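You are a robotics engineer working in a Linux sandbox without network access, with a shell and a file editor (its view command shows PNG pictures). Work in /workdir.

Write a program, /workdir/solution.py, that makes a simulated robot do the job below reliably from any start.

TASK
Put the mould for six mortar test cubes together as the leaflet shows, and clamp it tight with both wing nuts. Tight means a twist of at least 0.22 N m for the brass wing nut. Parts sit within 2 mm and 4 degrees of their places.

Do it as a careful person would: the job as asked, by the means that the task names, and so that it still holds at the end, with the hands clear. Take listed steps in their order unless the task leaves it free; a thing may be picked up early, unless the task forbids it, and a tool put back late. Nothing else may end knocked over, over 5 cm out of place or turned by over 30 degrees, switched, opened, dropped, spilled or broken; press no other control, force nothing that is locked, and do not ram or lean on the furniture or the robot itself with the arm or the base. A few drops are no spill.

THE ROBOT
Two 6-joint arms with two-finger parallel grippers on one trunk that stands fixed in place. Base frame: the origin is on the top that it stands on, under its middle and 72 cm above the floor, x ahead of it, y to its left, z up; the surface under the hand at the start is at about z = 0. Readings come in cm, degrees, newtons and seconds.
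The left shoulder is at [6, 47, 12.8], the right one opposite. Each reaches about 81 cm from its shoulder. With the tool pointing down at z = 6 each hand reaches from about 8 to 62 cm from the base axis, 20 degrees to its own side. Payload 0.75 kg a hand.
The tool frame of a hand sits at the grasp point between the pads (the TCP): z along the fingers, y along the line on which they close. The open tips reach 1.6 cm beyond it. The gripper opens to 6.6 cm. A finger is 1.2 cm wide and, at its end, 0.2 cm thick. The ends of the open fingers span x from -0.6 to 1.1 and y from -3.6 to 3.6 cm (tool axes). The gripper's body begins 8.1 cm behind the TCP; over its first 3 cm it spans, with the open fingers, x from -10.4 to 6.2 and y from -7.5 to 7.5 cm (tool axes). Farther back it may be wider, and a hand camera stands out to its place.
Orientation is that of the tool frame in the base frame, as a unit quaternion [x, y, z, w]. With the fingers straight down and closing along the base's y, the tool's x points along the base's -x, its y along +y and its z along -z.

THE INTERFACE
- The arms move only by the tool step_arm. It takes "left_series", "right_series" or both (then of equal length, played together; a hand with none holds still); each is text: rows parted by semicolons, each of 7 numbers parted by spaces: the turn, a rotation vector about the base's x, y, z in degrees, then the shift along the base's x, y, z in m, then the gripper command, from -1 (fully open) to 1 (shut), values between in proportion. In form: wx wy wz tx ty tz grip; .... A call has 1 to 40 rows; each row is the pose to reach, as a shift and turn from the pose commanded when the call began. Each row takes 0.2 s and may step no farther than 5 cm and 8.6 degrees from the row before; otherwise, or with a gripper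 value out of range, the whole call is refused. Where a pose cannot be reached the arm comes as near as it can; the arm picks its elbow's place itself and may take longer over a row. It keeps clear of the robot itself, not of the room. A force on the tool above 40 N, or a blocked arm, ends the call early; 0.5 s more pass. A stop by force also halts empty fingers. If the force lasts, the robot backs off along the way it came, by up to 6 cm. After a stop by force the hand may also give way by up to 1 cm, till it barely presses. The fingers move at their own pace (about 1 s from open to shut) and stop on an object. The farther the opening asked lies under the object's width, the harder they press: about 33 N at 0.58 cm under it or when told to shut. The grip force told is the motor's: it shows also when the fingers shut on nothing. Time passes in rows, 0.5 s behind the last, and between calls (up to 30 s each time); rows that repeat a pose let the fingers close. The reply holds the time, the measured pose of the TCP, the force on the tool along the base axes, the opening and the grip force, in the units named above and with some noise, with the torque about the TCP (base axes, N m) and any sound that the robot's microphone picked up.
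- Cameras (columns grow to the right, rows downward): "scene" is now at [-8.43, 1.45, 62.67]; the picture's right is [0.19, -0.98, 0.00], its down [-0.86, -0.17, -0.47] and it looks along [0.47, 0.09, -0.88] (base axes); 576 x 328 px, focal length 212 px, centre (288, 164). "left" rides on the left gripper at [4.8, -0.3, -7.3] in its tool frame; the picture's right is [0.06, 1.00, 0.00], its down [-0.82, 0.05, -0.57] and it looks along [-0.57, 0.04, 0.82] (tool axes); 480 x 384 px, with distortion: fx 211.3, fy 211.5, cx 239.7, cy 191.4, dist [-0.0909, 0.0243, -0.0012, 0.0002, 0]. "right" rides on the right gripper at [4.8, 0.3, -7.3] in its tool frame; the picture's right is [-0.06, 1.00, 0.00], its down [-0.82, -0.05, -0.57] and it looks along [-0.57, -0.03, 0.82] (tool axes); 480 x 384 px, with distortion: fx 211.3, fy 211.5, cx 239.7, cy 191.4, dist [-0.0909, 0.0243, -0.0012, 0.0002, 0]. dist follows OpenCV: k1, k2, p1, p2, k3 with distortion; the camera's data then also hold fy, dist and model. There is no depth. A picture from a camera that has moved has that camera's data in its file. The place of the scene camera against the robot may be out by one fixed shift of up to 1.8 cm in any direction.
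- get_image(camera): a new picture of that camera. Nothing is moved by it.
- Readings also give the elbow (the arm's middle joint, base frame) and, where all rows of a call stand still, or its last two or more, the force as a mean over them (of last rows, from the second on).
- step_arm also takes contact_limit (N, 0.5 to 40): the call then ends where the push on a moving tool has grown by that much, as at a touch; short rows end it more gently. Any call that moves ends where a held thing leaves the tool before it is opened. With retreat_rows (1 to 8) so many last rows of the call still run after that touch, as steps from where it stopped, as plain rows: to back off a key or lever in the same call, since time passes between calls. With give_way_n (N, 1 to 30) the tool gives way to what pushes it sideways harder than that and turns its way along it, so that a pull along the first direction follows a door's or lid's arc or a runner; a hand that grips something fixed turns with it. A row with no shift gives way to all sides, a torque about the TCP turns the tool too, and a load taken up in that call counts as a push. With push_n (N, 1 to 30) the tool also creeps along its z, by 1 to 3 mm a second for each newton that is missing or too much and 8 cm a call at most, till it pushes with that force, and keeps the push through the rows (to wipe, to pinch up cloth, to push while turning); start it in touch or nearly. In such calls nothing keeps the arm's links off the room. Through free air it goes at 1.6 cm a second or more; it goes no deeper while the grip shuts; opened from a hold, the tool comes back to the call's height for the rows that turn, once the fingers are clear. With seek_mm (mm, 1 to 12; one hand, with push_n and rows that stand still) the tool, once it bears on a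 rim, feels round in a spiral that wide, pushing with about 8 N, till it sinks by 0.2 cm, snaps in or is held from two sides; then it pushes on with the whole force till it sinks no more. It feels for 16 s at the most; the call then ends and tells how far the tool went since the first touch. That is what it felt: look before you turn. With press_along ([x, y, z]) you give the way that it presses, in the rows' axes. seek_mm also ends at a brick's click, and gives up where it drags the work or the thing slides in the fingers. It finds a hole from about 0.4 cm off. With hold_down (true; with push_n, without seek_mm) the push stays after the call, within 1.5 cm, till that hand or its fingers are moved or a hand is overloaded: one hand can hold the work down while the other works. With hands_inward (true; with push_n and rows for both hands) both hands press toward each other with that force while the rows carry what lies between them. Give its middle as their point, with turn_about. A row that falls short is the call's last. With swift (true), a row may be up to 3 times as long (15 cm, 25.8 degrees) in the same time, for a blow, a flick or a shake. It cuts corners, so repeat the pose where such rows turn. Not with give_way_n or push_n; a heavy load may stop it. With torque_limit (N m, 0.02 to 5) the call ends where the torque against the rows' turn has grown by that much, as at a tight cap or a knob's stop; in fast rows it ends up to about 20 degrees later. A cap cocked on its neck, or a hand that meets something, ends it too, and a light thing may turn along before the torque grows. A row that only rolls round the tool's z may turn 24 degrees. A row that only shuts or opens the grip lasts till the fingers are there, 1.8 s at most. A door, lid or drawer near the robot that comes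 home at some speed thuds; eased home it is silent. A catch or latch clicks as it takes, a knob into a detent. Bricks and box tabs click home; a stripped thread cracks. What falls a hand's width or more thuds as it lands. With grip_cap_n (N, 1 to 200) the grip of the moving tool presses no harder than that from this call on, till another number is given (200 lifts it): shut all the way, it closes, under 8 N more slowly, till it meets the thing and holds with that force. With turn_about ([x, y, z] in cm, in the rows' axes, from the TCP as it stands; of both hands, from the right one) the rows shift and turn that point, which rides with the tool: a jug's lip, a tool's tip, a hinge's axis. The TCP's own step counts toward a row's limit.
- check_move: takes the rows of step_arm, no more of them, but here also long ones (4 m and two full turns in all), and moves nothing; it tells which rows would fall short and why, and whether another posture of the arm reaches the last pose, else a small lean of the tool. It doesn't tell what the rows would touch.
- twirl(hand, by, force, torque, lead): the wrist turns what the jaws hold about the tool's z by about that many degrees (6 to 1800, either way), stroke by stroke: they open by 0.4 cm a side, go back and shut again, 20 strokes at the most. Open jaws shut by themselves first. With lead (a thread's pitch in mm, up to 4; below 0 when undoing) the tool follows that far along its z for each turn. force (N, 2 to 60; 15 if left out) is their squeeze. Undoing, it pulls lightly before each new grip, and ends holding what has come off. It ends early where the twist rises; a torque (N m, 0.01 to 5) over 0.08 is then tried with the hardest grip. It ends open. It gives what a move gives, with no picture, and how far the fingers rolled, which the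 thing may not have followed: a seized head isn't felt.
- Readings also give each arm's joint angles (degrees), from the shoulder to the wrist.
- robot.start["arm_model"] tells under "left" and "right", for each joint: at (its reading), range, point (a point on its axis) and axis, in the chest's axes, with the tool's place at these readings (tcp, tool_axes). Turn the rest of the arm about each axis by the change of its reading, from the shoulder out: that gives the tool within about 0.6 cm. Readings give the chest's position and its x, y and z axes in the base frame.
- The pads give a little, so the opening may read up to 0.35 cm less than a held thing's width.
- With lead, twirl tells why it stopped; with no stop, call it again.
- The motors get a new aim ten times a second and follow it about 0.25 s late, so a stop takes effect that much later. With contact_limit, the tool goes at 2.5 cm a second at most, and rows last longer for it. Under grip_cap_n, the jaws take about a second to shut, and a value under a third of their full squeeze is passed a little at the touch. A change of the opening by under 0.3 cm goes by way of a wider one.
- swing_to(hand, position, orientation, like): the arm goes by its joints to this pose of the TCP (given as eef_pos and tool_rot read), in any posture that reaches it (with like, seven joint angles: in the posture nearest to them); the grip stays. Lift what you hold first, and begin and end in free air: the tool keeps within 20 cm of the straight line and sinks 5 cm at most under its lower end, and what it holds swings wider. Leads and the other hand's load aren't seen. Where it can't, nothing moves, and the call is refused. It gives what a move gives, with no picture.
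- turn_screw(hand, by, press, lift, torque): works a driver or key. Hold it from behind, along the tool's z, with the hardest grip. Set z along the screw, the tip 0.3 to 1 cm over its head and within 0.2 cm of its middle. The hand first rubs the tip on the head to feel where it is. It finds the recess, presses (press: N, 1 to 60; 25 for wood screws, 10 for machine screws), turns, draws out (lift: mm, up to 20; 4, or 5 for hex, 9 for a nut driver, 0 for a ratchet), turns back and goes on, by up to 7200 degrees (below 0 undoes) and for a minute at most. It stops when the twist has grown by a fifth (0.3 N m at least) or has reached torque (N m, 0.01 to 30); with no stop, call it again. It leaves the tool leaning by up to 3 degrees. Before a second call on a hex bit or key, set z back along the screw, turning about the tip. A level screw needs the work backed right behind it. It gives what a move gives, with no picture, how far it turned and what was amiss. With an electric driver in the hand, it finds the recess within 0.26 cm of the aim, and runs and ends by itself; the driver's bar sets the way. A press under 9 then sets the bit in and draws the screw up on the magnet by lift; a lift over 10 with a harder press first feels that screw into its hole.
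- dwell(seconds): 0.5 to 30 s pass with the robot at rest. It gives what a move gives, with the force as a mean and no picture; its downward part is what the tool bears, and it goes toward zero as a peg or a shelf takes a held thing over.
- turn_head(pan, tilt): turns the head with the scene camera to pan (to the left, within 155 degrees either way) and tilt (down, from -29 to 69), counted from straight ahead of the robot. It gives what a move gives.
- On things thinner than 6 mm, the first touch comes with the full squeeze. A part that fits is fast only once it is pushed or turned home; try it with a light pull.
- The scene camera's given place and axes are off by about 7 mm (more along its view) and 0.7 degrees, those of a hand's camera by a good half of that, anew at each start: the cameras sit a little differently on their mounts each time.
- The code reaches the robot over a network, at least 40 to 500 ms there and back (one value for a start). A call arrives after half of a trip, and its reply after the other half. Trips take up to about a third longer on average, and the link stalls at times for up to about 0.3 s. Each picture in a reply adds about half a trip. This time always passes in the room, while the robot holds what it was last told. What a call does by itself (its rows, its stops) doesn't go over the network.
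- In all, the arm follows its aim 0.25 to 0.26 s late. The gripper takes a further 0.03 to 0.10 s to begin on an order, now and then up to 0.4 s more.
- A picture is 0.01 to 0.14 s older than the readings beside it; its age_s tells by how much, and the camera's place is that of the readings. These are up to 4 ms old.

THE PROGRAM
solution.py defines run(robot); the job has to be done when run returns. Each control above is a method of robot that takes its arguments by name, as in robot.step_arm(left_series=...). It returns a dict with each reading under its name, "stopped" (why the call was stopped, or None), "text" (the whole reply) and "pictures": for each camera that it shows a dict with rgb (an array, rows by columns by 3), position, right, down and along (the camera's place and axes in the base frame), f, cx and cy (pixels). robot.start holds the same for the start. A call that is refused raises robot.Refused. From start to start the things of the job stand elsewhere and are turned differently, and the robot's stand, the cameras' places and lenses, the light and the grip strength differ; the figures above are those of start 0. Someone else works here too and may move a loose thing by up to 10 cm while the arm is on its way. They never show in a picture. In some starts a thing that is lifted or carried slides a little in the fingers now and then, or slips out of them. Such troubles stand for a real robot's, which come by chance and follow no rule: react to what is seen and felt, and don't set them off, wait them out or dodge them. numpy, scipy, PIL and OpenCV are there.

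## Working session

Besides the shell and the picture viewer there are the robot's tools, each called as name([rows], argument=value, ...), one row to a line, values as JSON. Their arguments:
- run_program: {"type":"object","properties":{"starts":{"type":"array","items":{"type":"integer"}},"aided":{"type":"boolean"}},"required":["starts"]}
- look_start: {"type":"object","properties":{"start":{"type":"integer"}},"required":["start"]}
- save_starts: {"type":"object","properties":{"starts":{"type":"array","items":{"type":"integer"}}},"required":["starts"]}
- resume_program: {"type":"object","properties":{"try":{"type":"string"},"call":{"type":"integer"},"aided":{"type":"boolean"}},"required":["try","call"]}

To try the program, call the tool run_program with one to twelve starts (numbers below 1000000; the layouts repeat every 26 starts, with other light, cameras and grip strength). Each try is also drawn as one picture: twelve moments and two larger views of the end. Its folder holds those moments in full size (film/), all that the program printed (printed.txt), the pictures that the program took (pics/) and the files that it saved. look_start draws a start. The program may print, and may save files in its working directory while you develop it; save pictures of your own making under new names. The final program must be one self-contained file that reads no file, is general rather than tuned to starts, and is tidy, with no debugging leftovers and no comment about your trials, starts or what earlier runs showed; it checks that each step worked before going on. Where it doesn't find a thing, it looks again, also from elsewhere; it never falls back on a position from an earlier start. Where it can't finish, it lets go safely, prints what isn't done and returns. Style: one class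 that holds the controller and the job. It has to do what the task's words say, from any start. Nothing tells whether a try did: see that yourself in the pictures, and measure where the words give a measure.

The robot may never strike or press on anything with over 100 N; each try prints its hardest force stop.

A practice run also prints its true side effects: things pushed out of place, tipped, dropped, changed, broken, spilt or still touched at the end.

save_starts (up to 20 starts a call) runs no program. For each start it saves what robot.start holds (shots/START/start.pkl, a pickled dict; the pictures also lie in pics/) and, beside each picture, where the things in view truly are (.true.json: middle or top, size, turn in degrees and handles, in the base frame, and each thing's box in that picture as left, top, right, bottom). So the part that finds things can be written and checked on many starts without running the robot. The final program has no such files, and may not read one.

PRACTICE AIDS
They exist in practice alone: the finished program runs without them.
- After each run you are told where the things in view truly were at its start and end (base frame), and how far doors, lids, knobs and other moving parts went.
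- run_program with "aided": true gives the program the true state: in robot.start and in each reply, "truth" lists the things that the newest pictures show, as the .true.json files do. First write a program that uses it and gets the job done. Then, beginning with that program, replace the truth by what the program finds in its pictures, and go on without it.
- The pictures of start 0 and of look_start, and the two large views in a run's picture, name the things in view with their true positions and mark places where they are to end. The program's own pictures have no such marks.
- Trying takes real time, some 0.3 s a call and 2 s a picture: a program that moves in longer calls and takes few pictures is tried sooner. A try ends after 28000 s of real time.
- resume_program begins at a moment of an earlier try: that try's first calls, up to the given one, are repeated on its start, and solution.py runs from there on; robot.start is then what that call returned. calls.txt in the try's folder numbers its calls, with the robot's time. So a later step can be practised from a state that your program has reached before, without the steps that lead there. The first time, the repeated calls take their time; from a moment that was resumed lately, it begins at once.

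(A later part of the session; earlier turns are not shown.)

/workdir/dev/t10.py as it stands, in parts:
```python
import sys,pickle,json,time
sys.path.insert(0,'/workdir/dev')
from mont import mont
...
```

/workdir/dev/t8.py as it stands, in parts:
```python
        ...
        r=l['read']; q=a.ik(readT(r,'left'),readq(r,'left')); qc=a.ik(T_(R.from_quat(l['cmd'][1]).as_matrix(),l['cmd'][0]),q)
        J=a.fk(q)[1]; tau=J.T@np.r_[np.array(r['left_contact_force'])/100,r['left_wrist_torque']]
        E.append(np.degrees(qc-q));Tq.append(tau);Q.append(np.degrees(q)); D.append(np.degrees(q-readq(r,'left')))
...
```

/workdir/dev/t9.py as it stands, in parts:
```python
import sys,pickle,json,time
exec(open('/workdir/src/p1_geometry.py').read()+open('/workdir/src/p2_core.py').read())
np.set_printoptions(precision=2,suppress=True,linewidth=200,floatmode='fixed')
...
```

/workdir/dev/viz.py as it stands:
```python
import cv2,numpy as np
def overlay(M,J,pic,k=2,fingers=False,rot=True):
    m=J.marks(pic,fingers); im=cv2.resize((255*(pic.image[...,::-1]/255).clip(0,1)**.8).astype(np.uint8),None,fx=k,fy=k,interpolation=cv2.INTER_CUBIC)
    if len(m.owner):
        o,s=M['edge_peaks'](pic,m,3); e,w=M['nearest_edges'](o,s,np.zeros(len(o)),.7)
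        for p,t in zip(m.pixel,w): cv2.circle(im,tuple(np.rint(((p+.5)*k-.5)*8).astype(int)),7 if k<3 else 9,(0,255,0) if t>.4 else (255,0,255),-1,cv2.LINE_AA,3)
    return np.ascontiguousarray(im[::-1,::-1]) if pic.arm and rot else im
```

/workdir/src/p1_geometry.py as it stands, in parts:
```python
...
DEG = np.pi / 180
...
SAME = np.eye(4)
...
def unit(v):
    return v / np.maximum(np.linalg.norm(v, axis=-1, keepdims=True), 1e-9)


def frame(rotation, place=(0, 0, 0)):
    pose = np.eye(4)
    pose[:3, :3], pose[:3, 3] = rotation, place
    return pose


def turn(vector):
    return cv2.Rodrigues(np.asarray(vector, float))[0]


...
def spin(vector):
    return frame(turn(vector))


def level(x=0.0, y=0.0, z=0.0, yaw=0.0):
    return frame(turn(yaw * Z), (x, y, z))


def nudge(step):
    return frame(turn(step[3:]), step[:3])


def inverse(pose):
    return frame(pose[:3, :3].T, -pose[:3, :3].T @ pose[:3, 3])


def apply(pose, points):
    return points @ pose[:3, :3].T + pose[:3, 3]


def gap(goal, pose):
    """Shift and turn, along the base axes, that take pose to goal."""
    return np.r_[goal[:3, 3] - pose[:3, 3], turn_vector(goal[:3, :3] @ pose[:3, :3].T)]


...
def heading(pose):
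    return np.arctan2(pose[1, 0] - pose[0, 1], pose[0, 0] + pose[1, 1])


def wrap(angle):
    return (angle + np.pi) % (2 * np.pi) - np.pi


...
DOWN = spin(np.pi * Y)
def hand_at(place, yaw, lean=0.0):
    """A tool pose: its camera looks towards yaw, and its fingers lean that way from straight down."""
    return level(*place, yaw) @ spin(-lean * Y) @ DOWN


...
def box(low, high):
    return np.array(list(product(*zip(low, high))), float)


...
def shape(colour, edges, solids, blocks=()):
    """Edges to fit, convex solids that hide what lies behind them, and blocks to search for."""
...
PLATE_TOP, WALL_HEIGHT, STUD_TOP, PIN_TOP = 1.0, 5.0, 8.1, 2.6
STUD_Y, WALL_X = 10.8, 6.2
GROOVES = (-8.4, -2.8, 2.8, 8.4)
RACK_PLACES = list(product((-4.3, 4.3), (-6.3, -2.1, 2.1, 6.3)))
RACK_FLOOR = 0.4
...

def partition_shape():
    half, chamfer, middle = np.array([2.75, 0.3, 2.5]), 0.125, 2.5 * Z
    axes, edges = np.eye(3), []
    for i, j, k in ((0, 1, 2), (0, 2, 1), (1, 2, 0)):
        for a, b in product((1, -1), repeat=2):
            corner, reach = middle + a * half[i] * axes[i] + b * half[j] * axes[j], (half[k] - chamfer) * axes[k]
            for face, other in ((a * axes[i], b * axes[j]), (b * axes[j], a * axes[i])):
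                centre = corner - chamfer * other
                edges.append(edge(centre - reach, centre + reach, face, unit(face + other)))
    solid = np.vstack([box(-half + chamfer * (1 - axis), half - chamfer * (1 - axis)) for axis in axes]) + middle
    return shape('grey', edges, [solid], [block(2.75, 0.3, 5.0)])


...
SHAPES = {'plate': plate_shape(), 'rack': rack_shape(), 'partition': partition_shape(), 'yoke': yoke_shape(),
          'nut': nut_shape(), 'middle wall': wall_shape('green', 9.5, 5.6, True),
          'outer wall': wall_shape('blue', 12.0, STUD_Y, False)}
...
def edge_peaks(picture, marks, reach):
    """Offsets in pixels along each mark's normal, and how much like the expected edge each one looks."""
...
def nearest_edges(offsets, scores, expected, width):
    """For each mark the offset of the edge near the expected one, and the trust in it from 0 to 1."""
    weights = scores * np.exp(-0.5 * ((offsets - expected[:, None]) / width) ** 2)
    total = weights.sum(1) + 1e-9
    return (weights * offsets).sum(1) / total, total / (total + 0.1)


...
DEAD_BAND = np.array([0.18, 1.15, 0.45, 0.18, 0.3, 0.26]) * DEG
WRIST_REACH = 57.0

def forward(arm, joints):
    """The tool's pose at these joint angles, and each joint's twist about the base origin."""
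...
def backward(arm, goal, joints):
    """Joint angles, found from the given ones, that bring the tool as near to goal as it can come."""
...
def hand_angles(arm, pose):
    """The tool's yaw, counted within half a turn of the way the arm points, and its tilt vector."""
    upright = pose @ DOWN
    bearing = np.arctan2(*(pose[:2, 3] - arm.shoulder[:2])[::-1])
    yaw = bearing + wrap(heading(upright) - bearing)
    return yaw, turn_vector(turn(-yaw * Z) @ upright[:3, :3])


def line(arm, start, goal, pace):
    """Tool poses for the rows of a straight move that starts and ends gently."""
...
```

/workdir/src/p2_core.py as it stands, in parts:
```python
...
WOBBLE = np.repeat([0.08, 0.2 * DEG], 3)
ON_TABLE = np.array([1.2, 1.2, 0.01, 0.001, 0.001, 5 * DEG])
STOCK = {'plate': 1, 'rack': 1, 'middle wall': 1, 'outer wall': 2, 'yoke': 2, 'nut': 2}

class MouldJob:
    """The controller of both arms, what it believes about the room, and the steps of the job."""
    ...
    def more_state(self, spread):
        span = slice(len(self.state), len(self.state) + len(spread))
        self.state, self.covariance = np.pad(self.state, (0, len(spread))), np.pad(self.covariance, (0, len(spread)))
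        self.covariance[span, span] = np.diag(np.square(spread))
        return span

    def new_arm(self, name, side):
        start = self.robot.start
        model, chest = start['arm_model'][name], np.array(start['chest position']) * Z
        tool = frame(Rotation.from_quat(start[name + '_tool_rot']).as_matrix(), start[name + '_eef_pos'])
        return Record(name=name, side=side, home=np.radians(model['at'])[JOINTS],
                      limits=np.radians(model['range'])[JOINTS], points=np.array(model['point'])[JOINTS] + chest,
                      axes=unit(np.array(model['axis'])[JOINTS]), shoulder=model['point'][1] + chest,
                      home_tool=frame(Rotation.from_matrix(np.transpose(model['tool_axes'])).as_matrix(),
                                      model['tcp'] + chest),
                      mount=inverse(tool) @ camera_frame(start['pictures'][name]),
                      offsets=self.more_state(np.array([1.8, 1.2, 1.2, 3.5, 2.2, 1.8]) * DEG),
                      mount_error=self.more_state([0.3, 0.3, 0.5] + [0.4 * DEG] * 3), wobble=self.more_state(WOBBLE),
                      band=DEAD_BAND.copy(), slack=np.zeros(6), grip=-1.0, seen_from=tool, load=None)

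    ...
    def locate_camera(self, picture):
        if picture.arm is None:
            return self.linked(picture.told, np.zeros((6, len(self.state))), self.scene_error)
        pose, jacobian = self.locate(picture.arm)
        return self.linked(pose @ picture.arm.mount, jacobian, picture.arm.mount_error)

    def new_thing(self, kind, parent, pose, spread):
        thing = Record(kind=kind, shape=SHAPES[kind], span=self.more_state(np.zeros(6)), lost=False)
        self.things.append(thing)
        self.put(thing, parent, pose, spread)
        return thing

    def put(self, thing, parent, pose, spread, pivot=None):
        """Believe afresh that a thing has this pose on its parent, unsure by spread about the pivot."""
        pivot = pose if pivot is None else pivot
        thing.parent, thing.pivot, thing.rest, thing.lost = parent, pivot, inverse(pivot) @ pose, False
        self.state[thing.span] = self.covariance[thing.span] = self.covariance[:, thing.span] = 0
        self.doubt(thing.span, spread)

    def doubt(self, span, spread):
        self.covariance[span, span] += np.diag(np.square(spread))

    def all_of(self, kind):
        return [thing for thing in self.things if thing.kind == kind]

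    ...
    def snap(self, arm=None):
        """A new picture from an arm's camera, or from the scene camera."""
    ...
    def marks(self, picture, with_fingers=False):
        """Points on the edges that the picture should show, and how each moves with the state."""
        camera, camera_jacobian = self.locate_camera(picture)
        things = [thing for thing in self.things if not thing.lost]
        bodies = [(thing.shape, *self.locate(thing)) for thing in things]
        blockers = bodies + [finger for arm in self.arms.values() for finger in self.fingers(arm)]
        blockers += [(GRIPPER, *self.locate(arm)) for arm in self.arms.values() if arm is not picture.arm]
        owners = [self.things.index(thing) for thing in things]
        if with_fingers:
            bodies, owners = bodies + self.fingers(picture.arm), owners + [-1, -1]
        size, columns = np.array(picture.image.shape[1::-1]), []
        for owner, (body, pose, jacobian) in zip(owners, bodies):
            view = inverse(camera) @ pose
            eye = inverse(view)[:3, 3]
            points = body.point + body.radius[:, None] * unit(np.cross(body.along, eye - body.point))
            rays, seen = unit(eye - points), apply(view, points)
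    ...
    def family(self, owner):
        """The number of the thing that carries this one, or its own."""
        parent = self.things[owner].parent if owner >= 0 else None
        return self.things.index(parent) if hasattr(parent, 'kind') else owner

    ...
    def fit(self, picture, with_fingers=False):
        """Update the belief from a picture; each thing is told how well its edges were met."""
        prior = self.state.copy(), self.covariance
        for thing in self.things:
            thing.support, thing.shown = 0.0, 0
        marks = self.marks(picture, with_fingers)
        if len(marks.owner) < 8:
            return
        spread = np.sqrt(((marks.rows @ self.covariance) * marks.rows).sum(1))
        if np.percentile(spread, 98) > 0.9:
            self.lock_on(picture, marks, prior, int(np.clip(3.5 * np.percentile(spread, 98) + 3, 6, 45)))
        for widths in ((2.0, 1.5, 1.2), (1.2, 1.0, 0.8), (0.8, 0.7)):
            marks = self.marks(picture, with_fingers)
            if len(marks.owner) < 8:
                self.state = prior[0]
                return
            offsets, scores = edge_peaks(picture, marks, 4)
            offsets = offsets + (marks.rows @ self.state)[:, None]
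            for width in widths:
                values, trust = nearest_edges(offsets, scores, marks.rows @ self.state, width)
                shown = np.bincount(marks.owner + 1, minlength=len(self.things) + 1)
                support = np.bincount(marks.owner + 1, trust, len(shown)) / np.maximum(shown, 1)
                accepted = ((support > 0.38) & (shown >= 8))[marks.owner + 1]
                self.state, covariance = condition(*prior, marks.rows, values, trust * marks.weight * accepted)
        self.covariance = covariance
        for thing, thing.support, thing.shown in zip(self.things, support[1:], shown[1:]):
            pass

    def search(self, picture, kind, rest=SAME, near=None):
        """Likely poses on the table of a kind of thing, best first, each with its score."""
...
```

View /workdir/pics/a.png

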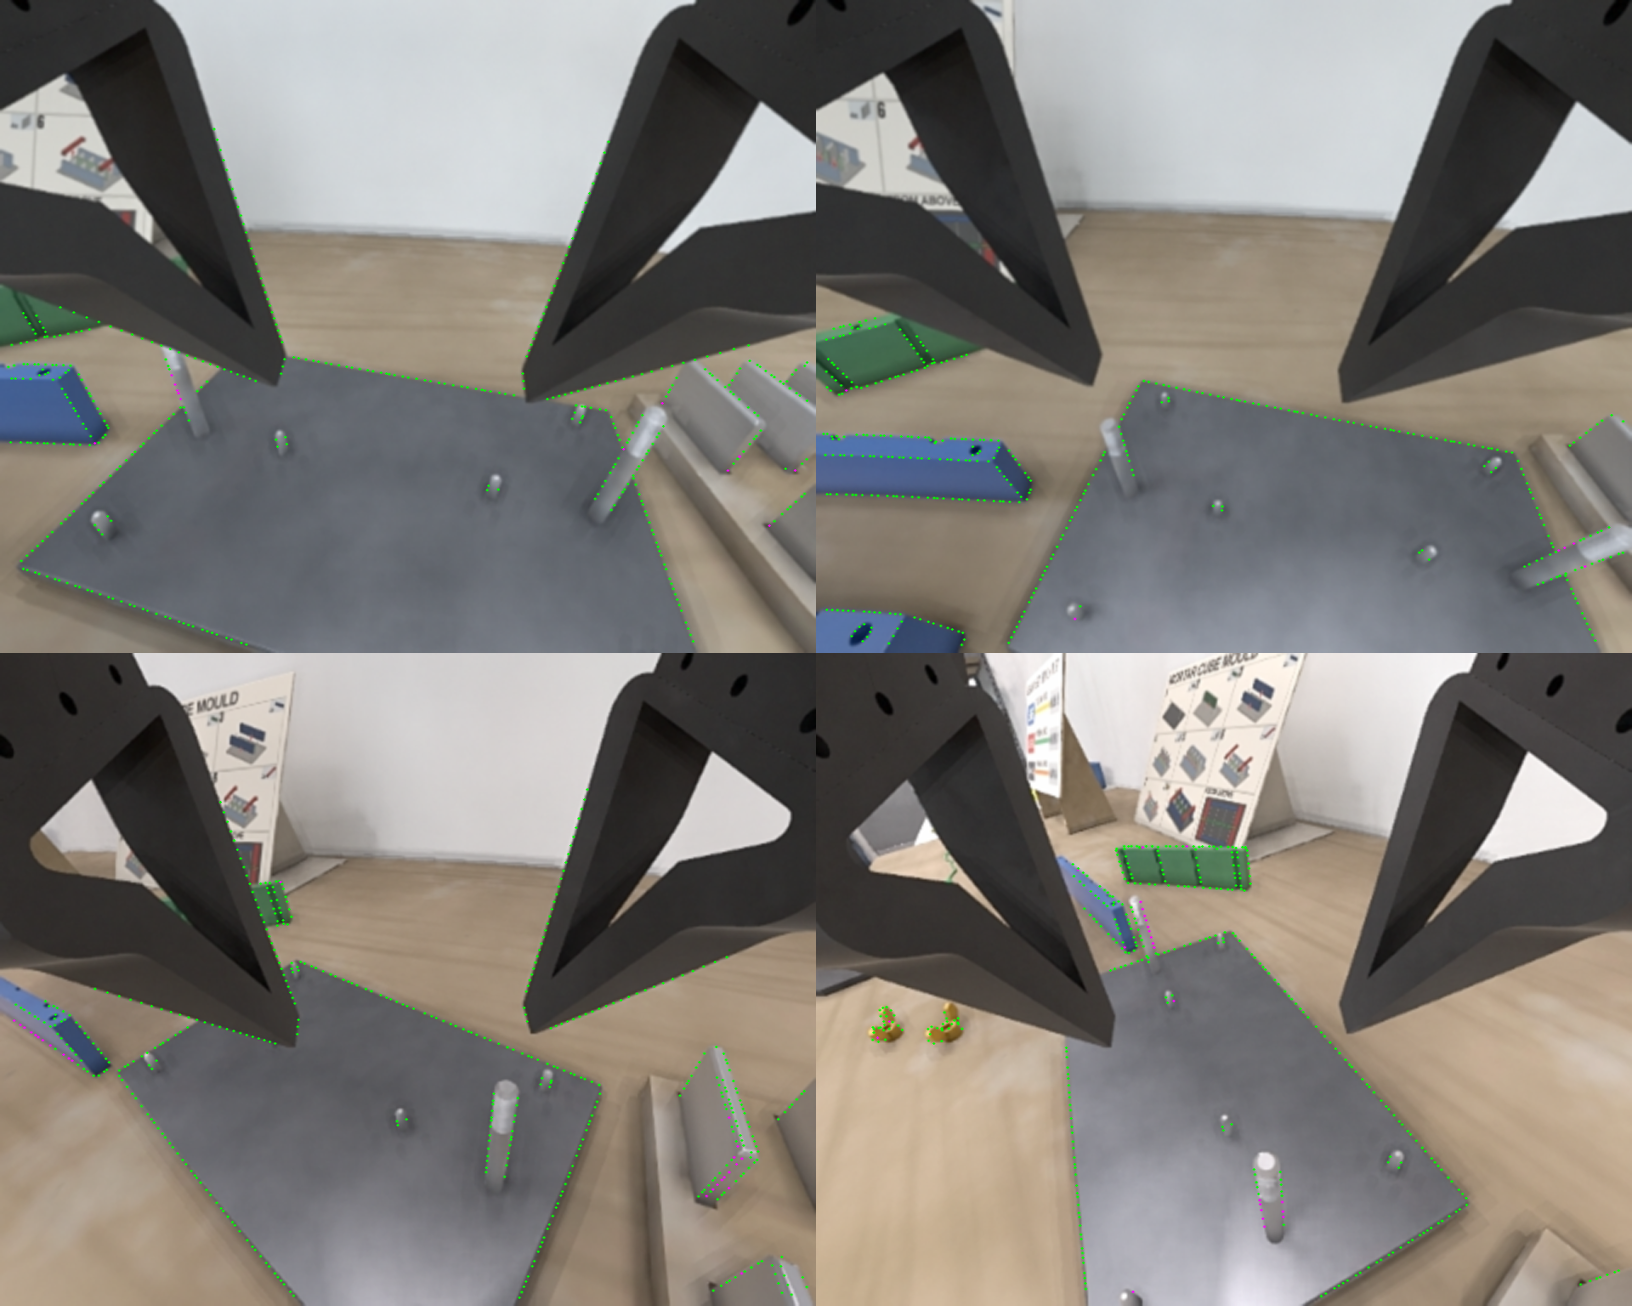

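```bash
cd /workdir/src; python3 - <<'E'
s=open('p2_core.py').read()
s=s.replace("thing = Record(kind=kind, shape=SHAPES[kind], span=self.more_state(np.zeros(6)), lost=False)","thing = Record(number=len(self.things), kind=kind, shape=SHAPES[kind], span=self.more_state(np.zeros(6)))")
s=s.replace("owners = [self.things.index(thing) for thing in things]","owners = [thing.number for thing in things]")
s=s.replace("return self.things.index(parent) if hasattr(parent, 'kind') else owner","return getattr(parent, 'number', owner)")
s=s.replace("""        for thing, thing.support, thing.shown in zip(self.things, support[1:], shown[1:]):
            pass
""","""        for thing in self.things:
            thing.support, thing.shown = support[thing.number + 1], shown[thing.number + 1]

    def look(self, arm, with_fingers=False):
        picture = self.snap(arm)
        self.fit(picture, with_fingers)
        return picture

    @staticmethod
    def met(thing):
        """Whether the last picture showed the thing where it is believed to be."""
        return thing.shown >= 12 and thing.support > 0.55
""")
open('p2_core.py','w').write(s)
E
cat > p3_motion.py <<'E'
    # ------------------------------------------------------------------------ moving

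    def send(self, arm, steps, **limits):
        """Play steps, each a shift and a turn from the pose that is commanded now."""
        rows = [np.r_[step[3:] / DEG, step[:3] / 100, arm.grip] for step in steps]
        text = ';'.join(' '.join(f'{value:.6f}' for value in row) for row in rows)
        self.read(self.robot.step_arm(**{arm.name + '_series': text}, **limits))
        return self.reply['stopped']

    def play(self, arm, path, pressing=False, **limits):
        """Send the joints along a path, taking up each one's dead band where it turns round."""
        for first in range(0, len(path), 26):
            start, old_slack = arm.joints, arm.slack
            aims, slack, last = [start + old_slack], old_slack, start
            for joints in path[first:first + 26]:
                slack, last = np.clip(slack + 20 * (joints - last), -arm.band, arm.band), joints
                step = gap(forward(arm, joints + slack)[0], forward(arm, aims[-1])[0])
                parts = int(max(np.linalg.norm(step[:3]) / 4.6, np.linalg.norm(step[3:]) / (8.2 * DEG))) + 1
                aims += list(np.linspace(aims[-1], joints + slack, parts + 1)[1:])
            origin, *poses = (forward(arm, aim)[0] for aim in aims + aims[-1:])
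            stopped = self.send(arm, [gap(pose, origin) for pose in poses], **limits)
            short = last - arm.joints
            if stopped:
                arm.slack = np.zeros(6)
                return stopped
            if pressing:
                arm.slack = slack + short
                continue
            taken_up = np.abs(slack) > 0.99 * arm.band
            if len(path) < 6:
                turned = taken_up & (slack * old_slack < 0) & (np.abs(old_slack) < 1.01 * arm.band)
                arm.band = np.clip(arm.band + 0.2 * turned * short * np.sign(slack), 0.6 * DEAD_BAND, 1.6 * DEAD_BAND)
            arm.slack = np.where(taken_up, np.sign(slack) * arm.band, np.clip(slack + short, -arm.band, arm.band))
        return None

    def joints_for(self, arm, pose, joints):
        offsets = self.state[arm.offsets]
        return backward(arm, pose @ inverse(nudge(self.state[arm.wobble])), joints + offsets) - offsets

    def move(self, arm, *goals, pace=3.2, **options):
        """Take the tool through true poses along straight lines."""
        start, path = self.pose(arm), [arm.joints]
        for goal in goals:
            for pose in line(arm, start, goal, pace):
                path.append(self.joints_for(arm, pose, path[-1]))
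            start = goal
        return self.play(arm, path[1:], **options)

    def miss(self, arm, goal):
        """How far, sideways and in height, the fingertips or the foot of the load are off their goal."""
        points = np.array([(0.3, 3, 1.6), (0.3, -3, 1.6), (0.3, 0, -3)])
        if arm.load:
            foot = box(arm.load.shape.low, arm.load.shape.high * (1, 1, 0.5))
            points = apply(inverse(self.pose(arm)) @ self.pose(arm.load), foot)
        errors = apply(goal, points) - apply(self.pose(arm), points)
        return np.hypot(*errors[:, :2].T).max(), np.abs(errors[:, 2]).max()

    def settle(self, arm, goal, sideways=0.05, height=0.15):
        """Correct the tool until its readings put it at the goal."""
        for _ in range(5):
            if np.all(np.less(self.miss(arm, goal), (sideways, height))):
                return True
            self.move(arm, goal, pace=1.5)
        return False

    def set_fingers(self, arm, opening):
        arm.grip = float(np.clip(1 - opening / 3.3, -1, 1))
        self.send(arm, [np.zeros(6)] * 2)

    @staticmethod
    def excess(arm, pose):
        """By how much the wrist would have to stretch beyond its reach."""
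        return np.linalg.norm(apply(pose, -WRIST_LENGTH * Z) - arm.shoulder) - WRIST_REACH

    def within_reach(self, arm, pose):
        """The pose, drawn towards the shoulder as far as it has to be."""
        for _ in range(3):
            inward = unit((arm.shoulder - apply(pose, -WRIST_LENGTH * Z)) * (1, 1, 0))
            pose = level(*inward * max(0, self.excess(arm, pose) + 0.5)) @ pose
        return pose

    def can_reach(self, arm, pose):
        bearing = np.arctan2(*(pose[:2, 3] - arm.shoulder[:2])[::-1])
        return self.excess(arm, pose) < 0 and abs(wrap(heading(pose @ DOWN) - bearing)) < 160 * DEG

    def raised(self, arm, pose):
        """The pose, lifted till the fingers and their load pass over everything on the table."""
        lowest = apply(pose, np.array([(0.3, 0, 1.7), (6.2, 0, -7), (-10.4, 0, -9)]))[:, 2].min()
        if arm.load:
            corners = box(arm.load.shape.low, arm.load.shape.high)
            lowest = min(lowest, apply(pose @ inverse(self.pose(arm)) @ self.pose(arm.load), corners)[:, 2].min())
        tallest = max([apply(self.pose(thing), box(thing.shape.low, thing.shape.high))[:, 2].max()
                       for thing in self.things if thing.parent not in (self.left, self.right)] + [STUD_TOP])
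        return level(z=max(0, tallest + 1.8 - lowest)) @ pose

    def travel(self, arm, goal):
        """Go to a pose over the top of everything; large turns are made in the open."""
        start = self.pose(arm)
        stops = [self.within_reach(arm, self.raised(arm, pose)) for pose in (start, goal)]
        if abs(hand_angles(arm, start)[0] - hand_angles(arm, goal)[0]) > 60 * DEG:
            place = 25, 20 * arm.side, max(stop[2, 3] for stop in stops)
            stops[1:1] = [frame(stop[:3, :3], place) for stop in stops]
        path = [start]
        for stop in stops + [goal]:
            if np.abs(gap(stop, path[-1]) * np.repeat([1, 20], 3)).max() > 0.3:
                path.append(stop)
        stopped = self.move(arm, *path[1:])
        if stopped:
            raise RuntimeError(f'the {arm.name} arm was stopped on its way: {stopped}')

    def park(self, arm):
        self.travel(arm, hand_at((23, 28 * arm.side, 22), -55 * DEG * arm.side))

E
cat > p4_job.py <<'E'
    # ------------------------------------------------------------------------ finding things

    def survey(self):
        """Find every part in the scene camera's picture, with both hands lifted out of its way."""
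        for arm in self.arms.values():
            self.move(arm, hand_at((25, 22 * arm.side, 34), -20 * DEG * arm.side))
        picture = self.snap()
        for kind, count in STOCK.items():
            found = [pose for score, pose in self.search(picture, kind)[:count] if score > 0.5]
            if len(found) < count:
                raise RuntimeError(f'no {kind} was found')
            for pose in found:
                thing = self.new_thing(kind, None, pose, ON_TABLE * (2, 2, 1, 1, 1, 5 if kind == 'nut' else 1))
                for x, y in RACK_PLACES if kind == 'rack' else ():
                    self.new_thing('partition', thing, level(x, y, RACK_FLOOR), IN_RACK)
        self.plate, = self.all_of('plate')
        self.fit(picture)

    def calibrate(self, arm):
        """Learn the arm's joint offsets and its camera's mount from several views of the plate."""
        side = arm.side
        for number, (x, y, z, yaw, lean) in enumerate(((-3, 9, 17, -40, 5), (-4, 5, 14, 10, 0),
                                                       (0, 4, 13, -90, 5), (2, 14, 13, -100, 28))):
            place = self.pose(self.plate)[:3, 3] + (x, y * side, z)
            self.move(arm, self.within_reach(arm, hand_at(place, yaw * side * DEG, lean * DEG)))
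            self.look(arm, with_fingers=number < 3)
            if not self.met(self.plate):
                raise RuntimeError(f'the {arm.name} camera does not see the base')

    def watch(self, arm, x, y):
        """Post an arm at its own end of the mould, with its camera on a place in the plate's frame."""
        yaw = -arm.side * 90 * DEG + arm.side * 12 * DEG
        place = np.array([x, y, 13]) - 20 * turn(yaw * Z) @ X
        self.travel(arm, self.pose(self.plate) @ hand_at(place, yaw, 25 * DEG))
        self.set_fingers(arm, 6.6)

    def check_grooves(self, wall, picture):
        """Turn the belief about an outer wall round if its grooves show on the other side."""
        merits = []
        for _ in range(2):
            marks = self.marks(picture)
            y = apply(inverse(self.pose(wall)), marks.point)[:, 1]
            near = (marks.owner == wall.number) & (np.abs(y[:, None] - GROOVES).min(1) < 0.36)
            trust = nearest_edges(*edge_peaks(picture, marks, 3), np.zeros(len(y)), 0.6)[1]
            merits.append((trust[near] - 0.6).sum())
            wall.rest = wall.rest @ level(yaw=np.pi)
        if merits[1] > merits[0]:
            wall.rest = wall.rest @ level(yaw=np.pi)
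        self.note('grooves', merits)
        return abs(merits[1] - merits[0]) > 3

    # ------------------------------------------------------------------------ handling things

    def grips(self, thing):
        """Tool poses in the thing's frame, the more upright ones first."""
        how = HANDLING[thing.kind]
        for lean in how.leans:
            for yaw in (how.yaw, how.yaw + np.pi):
                yield hand_at(how.height * Z, yaw, lean * DEG) @ level(*-PAD)

    def plan(self, arm, thing, goals):
        """The best grip with which an arm can take a thing and bring it to one of the goal poses."""
        how, best = HANDLING[thing.kind], (np.inf, None, None)
        for grip, goal in product(self.grips(thing), goals):
            take, give = self.pose(thing) @ grip, goal @ grip
            if self.can_reach(arm, level(z=2.5) @ take) and self.can_reach(arm, level(z=how.enter + 1.5) @ give):
                stretch = max(self.excess(arm, level(z=how.enter + 1.5) @ give), self.excess(arm, take), -3)
                backwards = [abs(wrap(heading(pose @ DOWN) + arm.side * 60 * DEG)) > 110 * DEG for pose in (take, give)]
                cost = np.arccos(-grip[2, 2]) / DEG + 3 * stretch + 25 * backwards[0] + 40 * backwards[1]
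                best = min(best, (cost, grip, goal), key=lambda choice: choice[0])
        return best

    def take(self, arm, thing, grip):
        """Grasp a thing with a grip given in its frame and lift it a little."""
        how = HANDLING[thing.kind]
        above = thing.shape.high[2] - how.height + 1.2
        self.travel(arm, self.within_reach(arm, level(z=above + 3) @ self.pose(thing) @ grip))
        self.set_fingers(arm, how.opening)
        self.doubt(thing.span, ON_TABLE * (0.2, 0.2, 0, 0, 0, 0.3) * (thing.parent is None))
        self.look(arm)
        self.settle(arm, level(z=above) @ self.pose(thing) @ grip, 0.15, 0.3)
        self.look(arm)
        if not self.met(thing):
            return False
        self.settle(arm, level(z=above) @ self.pose(thing) @ grip, 0.12, 0.3)
        self.move(arm, self.pose(thing) @ grip, pace=0.8)
        self.settle(arm, self.pose(thing) @ grip, 0.08, 0.1)
        self.look(arm)
        self.settle(arm, self.pose(thing) @ grip, 0.08, 0.12)
        held = inverse(self.pose(arm)) @ self.pose(thing)
        self.set_fingers(arm, 0)
        self.note('grip', thing.kind, arm.opening, gap(held, inverse(grip)) / np.repeat([1, DEG], 3))
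        if abs(arm.opening - how.width + 0.15) > 0.4:
            self.set_fingers(arm, how.opening)
            return False
        self.hold(arm, thing, held)
        self.look(arm)
        self.move(arm, level(z=2.2) @ self.pose(arm), pace=0.8)
        self.doubt(arm.wobble, WOBBLE)
        self.doubt(thing.span, IN_HAND / 2)
        self.look(arm)
        return self.met(thing)

    def hold(self, arm, thing, held):
        """Believe that the fingers have squared the thing up between them."""
        how = HANDLING[thing.kind]
        pad = level(*PAD)
        closing = held[:3, :3] @ turn(how.yaw * Z) @ Y
        held = pad @ spin(np.cross(closing, Y) * np.sign(closing[1])) @ inverse(pad) @ held
        held = level(y=-apply(held, how.height * Z)[1]) @ held
        self.put(thing, arm, held, IN_HAND, pivot=pad)
        arm.load = thing

    def tool_for(self, arm, pose):
        """Where the tool must be for its load to have this pose."""
        return pose @ inverse(self.pose(arm.load)) @ self.pose(arm)

    def offset(self, thing, seat):
        """Shift and turn of a thing from its seat, in the seat's axes."""
        return gap(inverse(self.pose(self.plate) @ seat) @ self.pose(thing), SAME)

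    def align(self, arm, seat, height, watcher, sideways):
        """Hold the load at a height over its seat, looking and correcting until both agree."""
        def goal():
            return self.tool_for(arm, self.pose(self.plate) @ level(z=height) @ seat)

        for _ in range(4):
            self.settle(arm, goal(), sideways * 0.7)
            for camera in (arm, watcher):
                if camera:
                    self.look(camera)
                    self.note('offset', camera.name, self.offset(arm.load, seat) / np.repeat([1, DEG], 3))
            if np.all(np.less(self.miss(arm, goal()), (sideways, 0.25))):
                return True
        return False

    def lower(self, arm, seat, height):
        """Press the load down towards a height over its seat; tells how high it stays."""
        goal = self.tool_for(arm, self.pose(self.plate) @ level(z=height) @ seat)
        self.move(arm, goal, pace=0.25, pressing=True)
        self.note('lowered', height, self.offset(arm.load, seat) / np.repeat([1, DEG], 3))
        return self.offset(arm.load, seat)[2]

    def let_go(self, arm, parent, pose, spread):
        thing, arm.load = arm.load, None
        self.set_fingers(arm, HANDLING[thing.kind].opening)
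        self.put(thing, parent, pose, spread)
        self.doubt(arm.wobble, WOBBLE)
        self.move(arm, self.within_reach(arm, level(z=4) @ self.pose(arm)), pace=1.0)

    def insert(self, arm, seat, watcher):
        thing, how = arm.load, HANDLING[arm.load.kind]
        self.travel(arm, self.within_reach(arm, self.tool_for(arm, self.pose(self.plate) @ level(z=how.over) @ seat)))
        self.doubt(thing.span, IN_HAND)
        self.look(arm)
        self.look(watcher)
        for attempt in range(4):
            self.align(arm, seat, how.enter + 0.45, watcher, 0.07)
            if self.lower(arm, seat, how.enter - 1.0) < how.enter - 0.5:
                break
            self.move(arm, level(z=0.8) @ self.pose(arm), pace=0.5)
            self.doubt(thing.span, IN_HAND)
        else:
            raise RuntimeError(f'the {thing.kind} does not go in')
        self.lower(arm, seat, how.release)
        self.doubt(thing.span, IN_HAND)
        self.look(arm)
        self.look(watcher)
        self.note('deep', self.offset(thing, seat) / np.repeat([1, DEG], 3))
        height = max(0, self.offset(thing, seat)[2])
        self.let_go(arm, self.plate, level(z=height / 2) @ seat, SEATED + np.r_[Z * (0.2 + height / 2), 0, 0, 0])
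        self.look(arm)
        self.look(watcher)
        self.note('seated', thing.kind, self.offset(thing, seat) / np.repeat([1, DEG], 3))

    # ------------------------------------------------------------------------ the steps

    def fit_wall(self, wall, seats):
        arm = self.left
        if wall.kind == 'outer wall':
            grip = self.plan(arm, wall, [self.pose(self.plate)])[1]
            self.travel(arm, level(z=6) @ self.pose(wall) @ grip)
            self.set_fingers(arm, 6.6)
            self.check_grooves(wall, self.look(arm))
        plate = self.pose(self.plate)
        cost, grip, goal = self.plan(arm, wall, [plate @ seat for seat in seats])
        seat = inverse(plate) @ goal
        self.note('plan', cost, np.arccos(-grip[2, 2]) / DEG, seat[:3, 3])
        if not self.take(arm, wall, grip):
            raise RuntimeError('no grasp')
        self.watch(self.right, seat[0, 3], -6)
        self.insert(arm, seat, self.right)
        return seat

    def fit_walls(self):
        self.fit_wall(self.all_of('middle wall')[0], [level(0, 0, PLATE_TOP, yaw) for yaw in (0, np.pi)])
        self.checkpoint('middle')
        seats = [level(-WALL_X, 0, PLATE_TOP), level(WALL_X, 0, PLATE_TOP, np.pi)]
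        for wall in self.all_of('outer wall'):
            used = self.fit_wall(wall, seats)
            seats = [seat for seat in seats if seat[0, 3] * used[0, 3] < 0]
        self.checkpoint('walls')

    def prepare(self):
        self.survey()
        self.calibrate(self.right)
        self.park(self.right)
        self.calibrate(self.left)
        self.checkpoint('ready')


def run(robot):
    MouldJob(robot).run()
E
python3 - <<'E'
s=open('/workdir/src/p2_core.py').read()
s=s.replace("STOCK = {","""IN_RACK = np.array([0.05, 0.05, 0.02, 0.8 * DEG, 0.2 * DEG, 0.8 * DEG])
IN_HAND = np.array([0.1, 0.06, 0.1, 1.5 * DEG, 2 * DEG, 1.2 * DEG])
SEATED = np.array([0.04, 0.04, 0.02, 0.3 * DEG, 0.3 * DEG, 0.3 * DEG])
PAD = np.array([0.3, 0, 1.1])
WALL = Record(yaw=-90 * DEG, height=3.1, width=1.2, opening=2.8, leans=range(-30, 31, 5), enter=1.6, over=8.5,
              release=-0.2)
HANDLING = {'middle wall': WALL, 'outer wall': WALL,
            'partition': Record(yaw=-90 * DEG, height=3.85, width=5.5, opening=6.6, leans=range(0, 43, 3), enter=5.0,
                                over=6.5, release=2.0),
            'yoke': Record(yaw=0, height=1.5, width=2.4, opening=4.0, leans=range(0, 31, 5), enter=2.1, over=3.5,
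                           release=0),
            'nut': Record(yaw=-90 * DEG, height=1.45, width=4.0, opening=5.6, leans=range(0, 31, 5), enter=1.1,
                          over=2.5, release=0)}
STOCK = {""")
open('/workdir/src/p2_core.py','w').write(s)
s=open('/workdir/src/p1_geometry.py').read()
s=s.replace("WRIST_REACH = 57.0","WRIST_LENGTH, WRIST_REACH = 19.97, 57.0")
open('/workdir/src/p1_geometry.py','w').write(s)
E
cat > /workdir/dev/wrap.py <<'E'
"""dev-only: builds the program from src/, adds logging, overlays, checkpoints"""
import os
os.environ['OMP_NUM_THREADS']=os.environ['OPENBLAS_NUM_THREADS']='1'
import sys,pickle,time,glob,traceback,copy
sys.path.insert(0,'/workdir/dev')
SRC=''.join(open(f).read() for f in sorted(glob.glob('/workdir/src/p*.py')))
exec(compile(SRC,'built.py','exec'))
from viz import overlay
cv2.setNumThreads(1)
np.set_printoptions(precision=2,suppress=True,linewidth=250,floatmode='fixed')
D6=np.repeat([1,DEG],3)
class Proxy:
    def __init__(s,r): s.r=r; s.n=0; s.start=r.start; s.Refused=r.Refused; s.last=None; s.truth=r.start.get('truth')
    def __getattr__(s,k):
        def f(**kw):
            s.n+=1; o=getattr(s.r,k)(**kw); s.last=o; s.truth=o.get('truth') or s.truth; return o
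        return f
class Dev(MouldJob):
    SKIP=('robot','log','reply')
    def __init__(s,robot,resume=None):
        open('built.py','w').write(SRC); os.makedirs('ov',exist_ok=True); s.log=open('log.txt','w',buffering=1); p=Proxy(robot)
        if resume:
            d=pickle.load(open(resume,'rb')); p.n=d.pop('calls'); s.__dict__.update(d); s.robot=p; s.reply=robot.start
            for t in s.things: t.shape=SHAPES[t.kind]
        else: super().__init__(p)
    def note(s,*a): print(s.robot.n,'t%.0f'%s.reply.get('clock',0),*[('%.2f'%x if isinstance(x,float) else np.array(x) if isinstance(x,list) else x) for x in a],file=s.log)
    def dump(s): return dict({k:v for k,v in s.__dict__.items() if k not in s.SKIP},calls=s.robot.n)
    def checkpoint(s,label):
        s.set_fingers(s.left,3.3*(1-s.left.grip))
        pickle.dump(s.dump(),open(f'{label}.pkl','wb')); s.note('CHECKPOINT',label); print(label,'call',s.robot.n,'t%.0f'%s.reply['clock'],'cpu%.0f'%time.process_time())
    def play(s,arm,path,**k):
        o=super().play(arm,path,**k)
        if path:
            r=s.reply; s.note(' mv',arm.name[0],len(path),'P' if k.get('pressing') else '','at',s.pose(arm)[:3,3],'err',gap(forward(arm,arm.joints)[0],forward(arm,path[-1])[0])/D6,'dq',(arm.joints-path[-1])/DEG,'F',r[arm.name+'_contact_force'],o or '')
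        return o
    def read(s,reply):
        super().read(reply)
        if hasattr(s,'things') and reply.get('text') and any(w in reply['text'] for w in('sound','short','heard','thud','click')): s.note('TEXT',[l for l in reply['text'].split('\n') if any(w in l for w in('sound','short','heard','thud','click'))].__repr__()[:400])
    def fit(s,pic,with_fingers=False):
        t0=time.process_time(); T0=s.locate_camera(pic)[0]
        raw=dict(vars(pic),image=None,arm=pic.arm and pic.arm.name,rgb=cv2.imencode('.png',s.robot.last['pictures'][pic.arm.name if pic.arm else 'scene']['rgb'])[1]) if 'pictures' in s.robot.last and s.robot.last['pictures'] else None
        sh=[t.shape for t in s.things]
        for t in s.things: t.shape=None
        pickle.dump((s.dump(),raw,with_fingers,s.robot.truth),open(f'ov/{s.robot.n:04d}.pkl','wb'))
        for t,x in zip(s.things,sh): t.shape=x
        super().fit(pic,with_fingers)
        held=[f'{a.name[0]}-held {s.state[a.load.span]/D6}' for a in s.arms.values() if a.load]
        s.note(' see',pic.arm.name[0] if pic.arm else 's','%.1fs'%(time.process_time()-t0),'jump',gap(s.locate_camera(pic)[0],T0)/D6,' '.join('%s%d:%.0f/%d'%(t.kind[:2],t.number,10*t.support,t.shown) for t in s.things if t.shown>=12),*held)
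        cv2.imwrite(f'ov/{s.robot.n:04d}.jpg',overlay(globals(),s,pic,2,with_fingers),[1,88])
def go(robot,fn,resume=None):
    J=Dev(robot,resume)
    try: fn(J)
    except Exception: traceback.print_exc(limit=-3,file=sys.stdout); J.note('EXC',traceback.format_exc())
    print('end call',J.robot.n,'t%.0f'%J.reply['clock'],'cpu%.0f'%time.process_time())
def load(path):
    """offline: the job as it was just before a picture was fitted"""
    d,raw,f,truth=pickle.load(open(path,'rb')); J=MouldJob.__new__(MouldJob); J.__dict__.update(d); J.note=print; J.truth=truth
    for t in J.things: t.shape=SHAPES[t.kind]
    pic=Record(**raw); pic.arm=J.arms.get(pic.arm); pic.image=cv2.GaussianBlur(cv2.imdecode(pic.rgb,1).astype(np.float32),(0,0),0.6)
    return J,pic,f
E
cat > /workdir/solution.py <<'E'
import sys; sys.path.insert(0,'/workdir/dev')
import wrap
def job(J):
    J.prepare(); J.fit_walls()
def run(robot): wrap.go(robot,job)
E
cd /workdir; python3 -c "import solution"; sed -i 's/if thing.parent not in (self.left, self.right)\]/if not hasattr(thing.parent, "joints")]/; s/"joints"/'"'joints'"'/' src/p3_motion.py
```

```text
  File "<stdin>", line 7
    ""","""        for thing in self.things:
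        ^^^^^^^^^^^^^^^^^^^^^^^^^^^^^^^^^^^^
SyntaxError: invalid syntax. Perhaps you forgot a comma?
```

run_program(starts=[0,21], aided=true)

```text
start 0: the program ran to its end; ended at 6 s after 3 calls; force stops 0; side effects: none; picture: runs/007_start0/film.png
truly, at the start (base frame, cm): mould base middle [27.7, 5.7, 4.1], turned -86.0 degrees; outer mould wall middle [23.7, 33.4, 2.5], turned -95.0 degrees; outer mould wall middle [28.0, 35.4, 2.5], turned -93.0 degrees; middle mould wall middle [36.3, 34.4, 2.5], turned -87.0 degrees; mould partition middle [19.2, -13.7, 2.9], turned -90.0 degrees; mould partition middle [19.2, -17.9, 2.9], turned -90.0 degrees; mould partition middle [19.2, -22.1, 2.9], turned -90.0 degrees; mould partition middle [19.2, -26.3, 2.9], turned -90.0 degrees; mould partition middle [27.8, -13.7, 2.9], turned -90.0 degrees; mould partition middle [27.8, -17.9, 2.9], turned -90.0 degrees; mould partition middle [27.8, -22.1, 2.9], turned -90.0 degrees; mould partition middle [27.8, -26.3, 2.9], turned -90.0 degrees; mould yoke middle [16.0, -32.6, 0.9], turned -95.0 degrees; mould yoke middle [33.3, -36.9, 0.9], turned -66.0 degrees; brass wing nut middle [12.1, 17.9, 1.2], turned -114.0 degrees; brass wing nut middle [12.4, 34.5, 1.2], turned -118.0 degrees
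truly, at the end (base frame, cm): mould base middle [27.7, 5.7, 4.1], turned -86.0 degrees; outer mould wall middle [23.7, 33.4, 2.5], turned -95.0 degrees; outer mould wall middle [28.0, 35.4, 2.5], turned -93.0 degrees; middle mould wall middle [36.3, 34.4, 2.5], turned -87.0 degrees; mould partition middle [19.2, -13.7, 2.9], turned -90.0 degrees; mould partition middle [19.2, -17.9, 2.9], turned -90.0 degrees; mould partition middle [19.2, -22.1, 2.9], turned -90.0 degrees; mould partition middle [19.2, -26.3, 2.9], turned -90.0 degrees; mould partition middle [27.8, -13.7, 2.9], turned -90.0 degrees; mould partition middle [27.8, -17.9, 2.9], turned -90.0 degrees; mould partition middle [27.8, -22.1, 2.9], turned -90.0 degrees; mould partition middle [27.8, -26.3, 2.9], turned -90.0 degrees; mould yoke middle [16.0, -32.6, 0.9], turned -95.0 degrees; mould yoke middle [33.3, -36.9, 0.9], turned -66.0 degrees; brass wing nut middle [12.1, 17.9, 1.2], turned -114.0 degrees; brass wing nut middle [12.4, 34.5, 1.2], turned -118.0 degrees
Traceback (most recent call last):
  File "built.py", line 888, in survey
    self.fit(picture)
    ~~~~~~~~^^^^^^^^^
  File "/workdir/dev/wrap.py", line 48, in fit
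    s.note(' see',pic.arm.name[0] if pic.arm else 's','%.1fs'%(time.process_time()-t0),'jump',gap(s.locate_camera(pic)[0],T0)/D6,' '.join('%s%d:%.0f/%d'%(t.kind[:2],t.number,10*t.support,t.shown) for t in s.things if t.shown>=12),*held)
                                                                                                                                 ~~~~~~~~^^^^^^^^^^^^^^^^^^^^^^^^^^^^^^^^^^^^^^^^^^^^^^^^^^^^^^^^^^^^^^^^^^^^^^^^^^^^^^^^^^^^^^^^^^^^
  File "/workdir/dev/wrap.py", line 48, in <genexpr>
    s.note(' see',pic.arm.name[0] if pic.arm else 's','%.1fs'%(time.process_time()-t0),'jump',gap(s.locate_camera(pic)[0],T0)/D6,' '.join('%s%d:%.0f/%d'%(t.kind[:2],t.number,10*t.support,t.shown) for t in s.things if t.shown>=12),*held)
                                                                                                                                                                     ^^^^^^^^
AttributeError: 'types.SimpleNamespace' object has no attribute 'number'
end call 3 t6 cpu4

start 21: the program ran to its end; ended at 6 s after 3 calls; force stops 0; side effects: none; picture: runs/007_start21/film.png
truly, at the start (base frame, cm): mould base middle [30.1, -1.1, 4.1], turned -91.0 degrees; outer mould wall middle [29.6, 29.9, 2.5], turned -88.0 degrees; outer mould wall middle [41.7, 28.6, 2.5], turned -86.0 degrees; middle mould wall middle [36.9, 26.7, 2.5], turned -87.0 degrees; mould partition middle [24.2, -18.7, 2.9], turned -90.0 degrees; mould partition middle [24.2, -22.9, 2.9], turned -90.0 degrees; mould partition middle [24.2, -27.1, 2.9], turned -90.0 degrees; mould partition middle [24.2, -31.3, 2.9], turned -90.0 degrees; mould partition middle [32.8, -18.7, 2.9], turned -90.0 degrees; mould partition middle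 [32.8, -22.9, 2.9], turned -90.0 degrees; mould partition middle [32.8, -27.1, 2.9], turned -90.0 degrees; mould partition middle [32.8, -31.3, 2.9], turned -90.0 degrees; mould yoke middle [29.6, -38.3, 0.9], turned -89.0 degrees; mould yoke middle [36.0, -45.0, 0.9], turned -109.0 degrees; brass wing nut middle [14.1, 8.3, 1.2], turned -108.0 degrees; brass wing nut middle [14.0, 22.2, 1.2], turned -60.0 degrees
truly, at the end (base frame, cm): mould base middle [30.1, -1.1, 4.1], turned -91.0 degrees; outer mould wall middle [29.6, 29.9, 2.5], turned -88.0 degrees; outer mould wall middle [41.7, 28.6, 2.5], turned -86.0 degrees; middle mould wall middle [36.9, 26.7, 2.5], turned -87.0 degrees; mould partition middle [24.2, -18.7, 2.9], turned -90.0 degrees; mould partition middle [24.2, -22.9, 2.9], turned -90.0 degrees; mould partition middle [24.2, -27.1, 2.9], turned -90.0 degrees; mould partition middle [24.2, -31.3, 2.9], turned -90.0 degrees; mould partition middle [32.8, -18.7, 2.9], turned -90.0 degrees; mould partition middle [32.8, -22.9, 2.9], turned -90.0 degrees; mould partition middle [32.8, -27.1, 2.9], turned -90.0 degrees; mould partition middle [32.8, -31.3, 2.9], turned -90.0 degrees; mould yoke middle [29.6, -38.3, 0.9], turned -89.0 degrees; mould yoke middle [36.0, -45.0, 0.9], turned -109.0 degrees; brass wing nut middle [14.1, 8.3, 1.2], turned -108.0 degrees; brass wing nut middle [14.0, 22.2, 1.2], turned -60.0 degrees
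Traceback (most recent call last):
  File "built.py", line 888, in survey
    self.fit(picture)
    ~~~~~~~~^^^^^^^^^
  File "/workdir/dev/wrap.py", line 48, in fit
    s.note(' see',pic.arm.name[0] if pic.arm else 's','%.1fs'%(time.process_time()-t0),'jump',gap(s.locate_camera(pic)[0],T0)/D6,' '.join('%s%d:%.0f/%d'%(t.kind[:2],t.number,10*t.support,t.shown) for t in s.things if t.shown>=12),*held)
                                                                                                                                 ~~~~~~~~^^^^^^^^^^^^^^^^^^^^^^^^^^^^^^^^^^^^^^^^^^^^^^^^^^^^^^^^^^^^^^^^^^^^^^^^^^^^^^^^^^^^^^^^^^^^
  File "/workdir/dev/wrap.py", line 48, in <genexpr>
    s.note(' see',pic.arm.name[0] if pic.arm else 's','%.1fs'%(time.process_time()-t0),'jump',gap(s.locate_camera(pic)[0],T0)/D6,' '.join('%s%d:%.0f/%d'%(t.kind[:2],t.number,10*t.support,t.shown) for t in s.things if t.shown>=12),*held)
                                                                                                                                                                     ^^^^^^^^
AttributeError: 'types.SimpleNamespace' object has no attribute 'number'
end call 3 t6 cpu4
```

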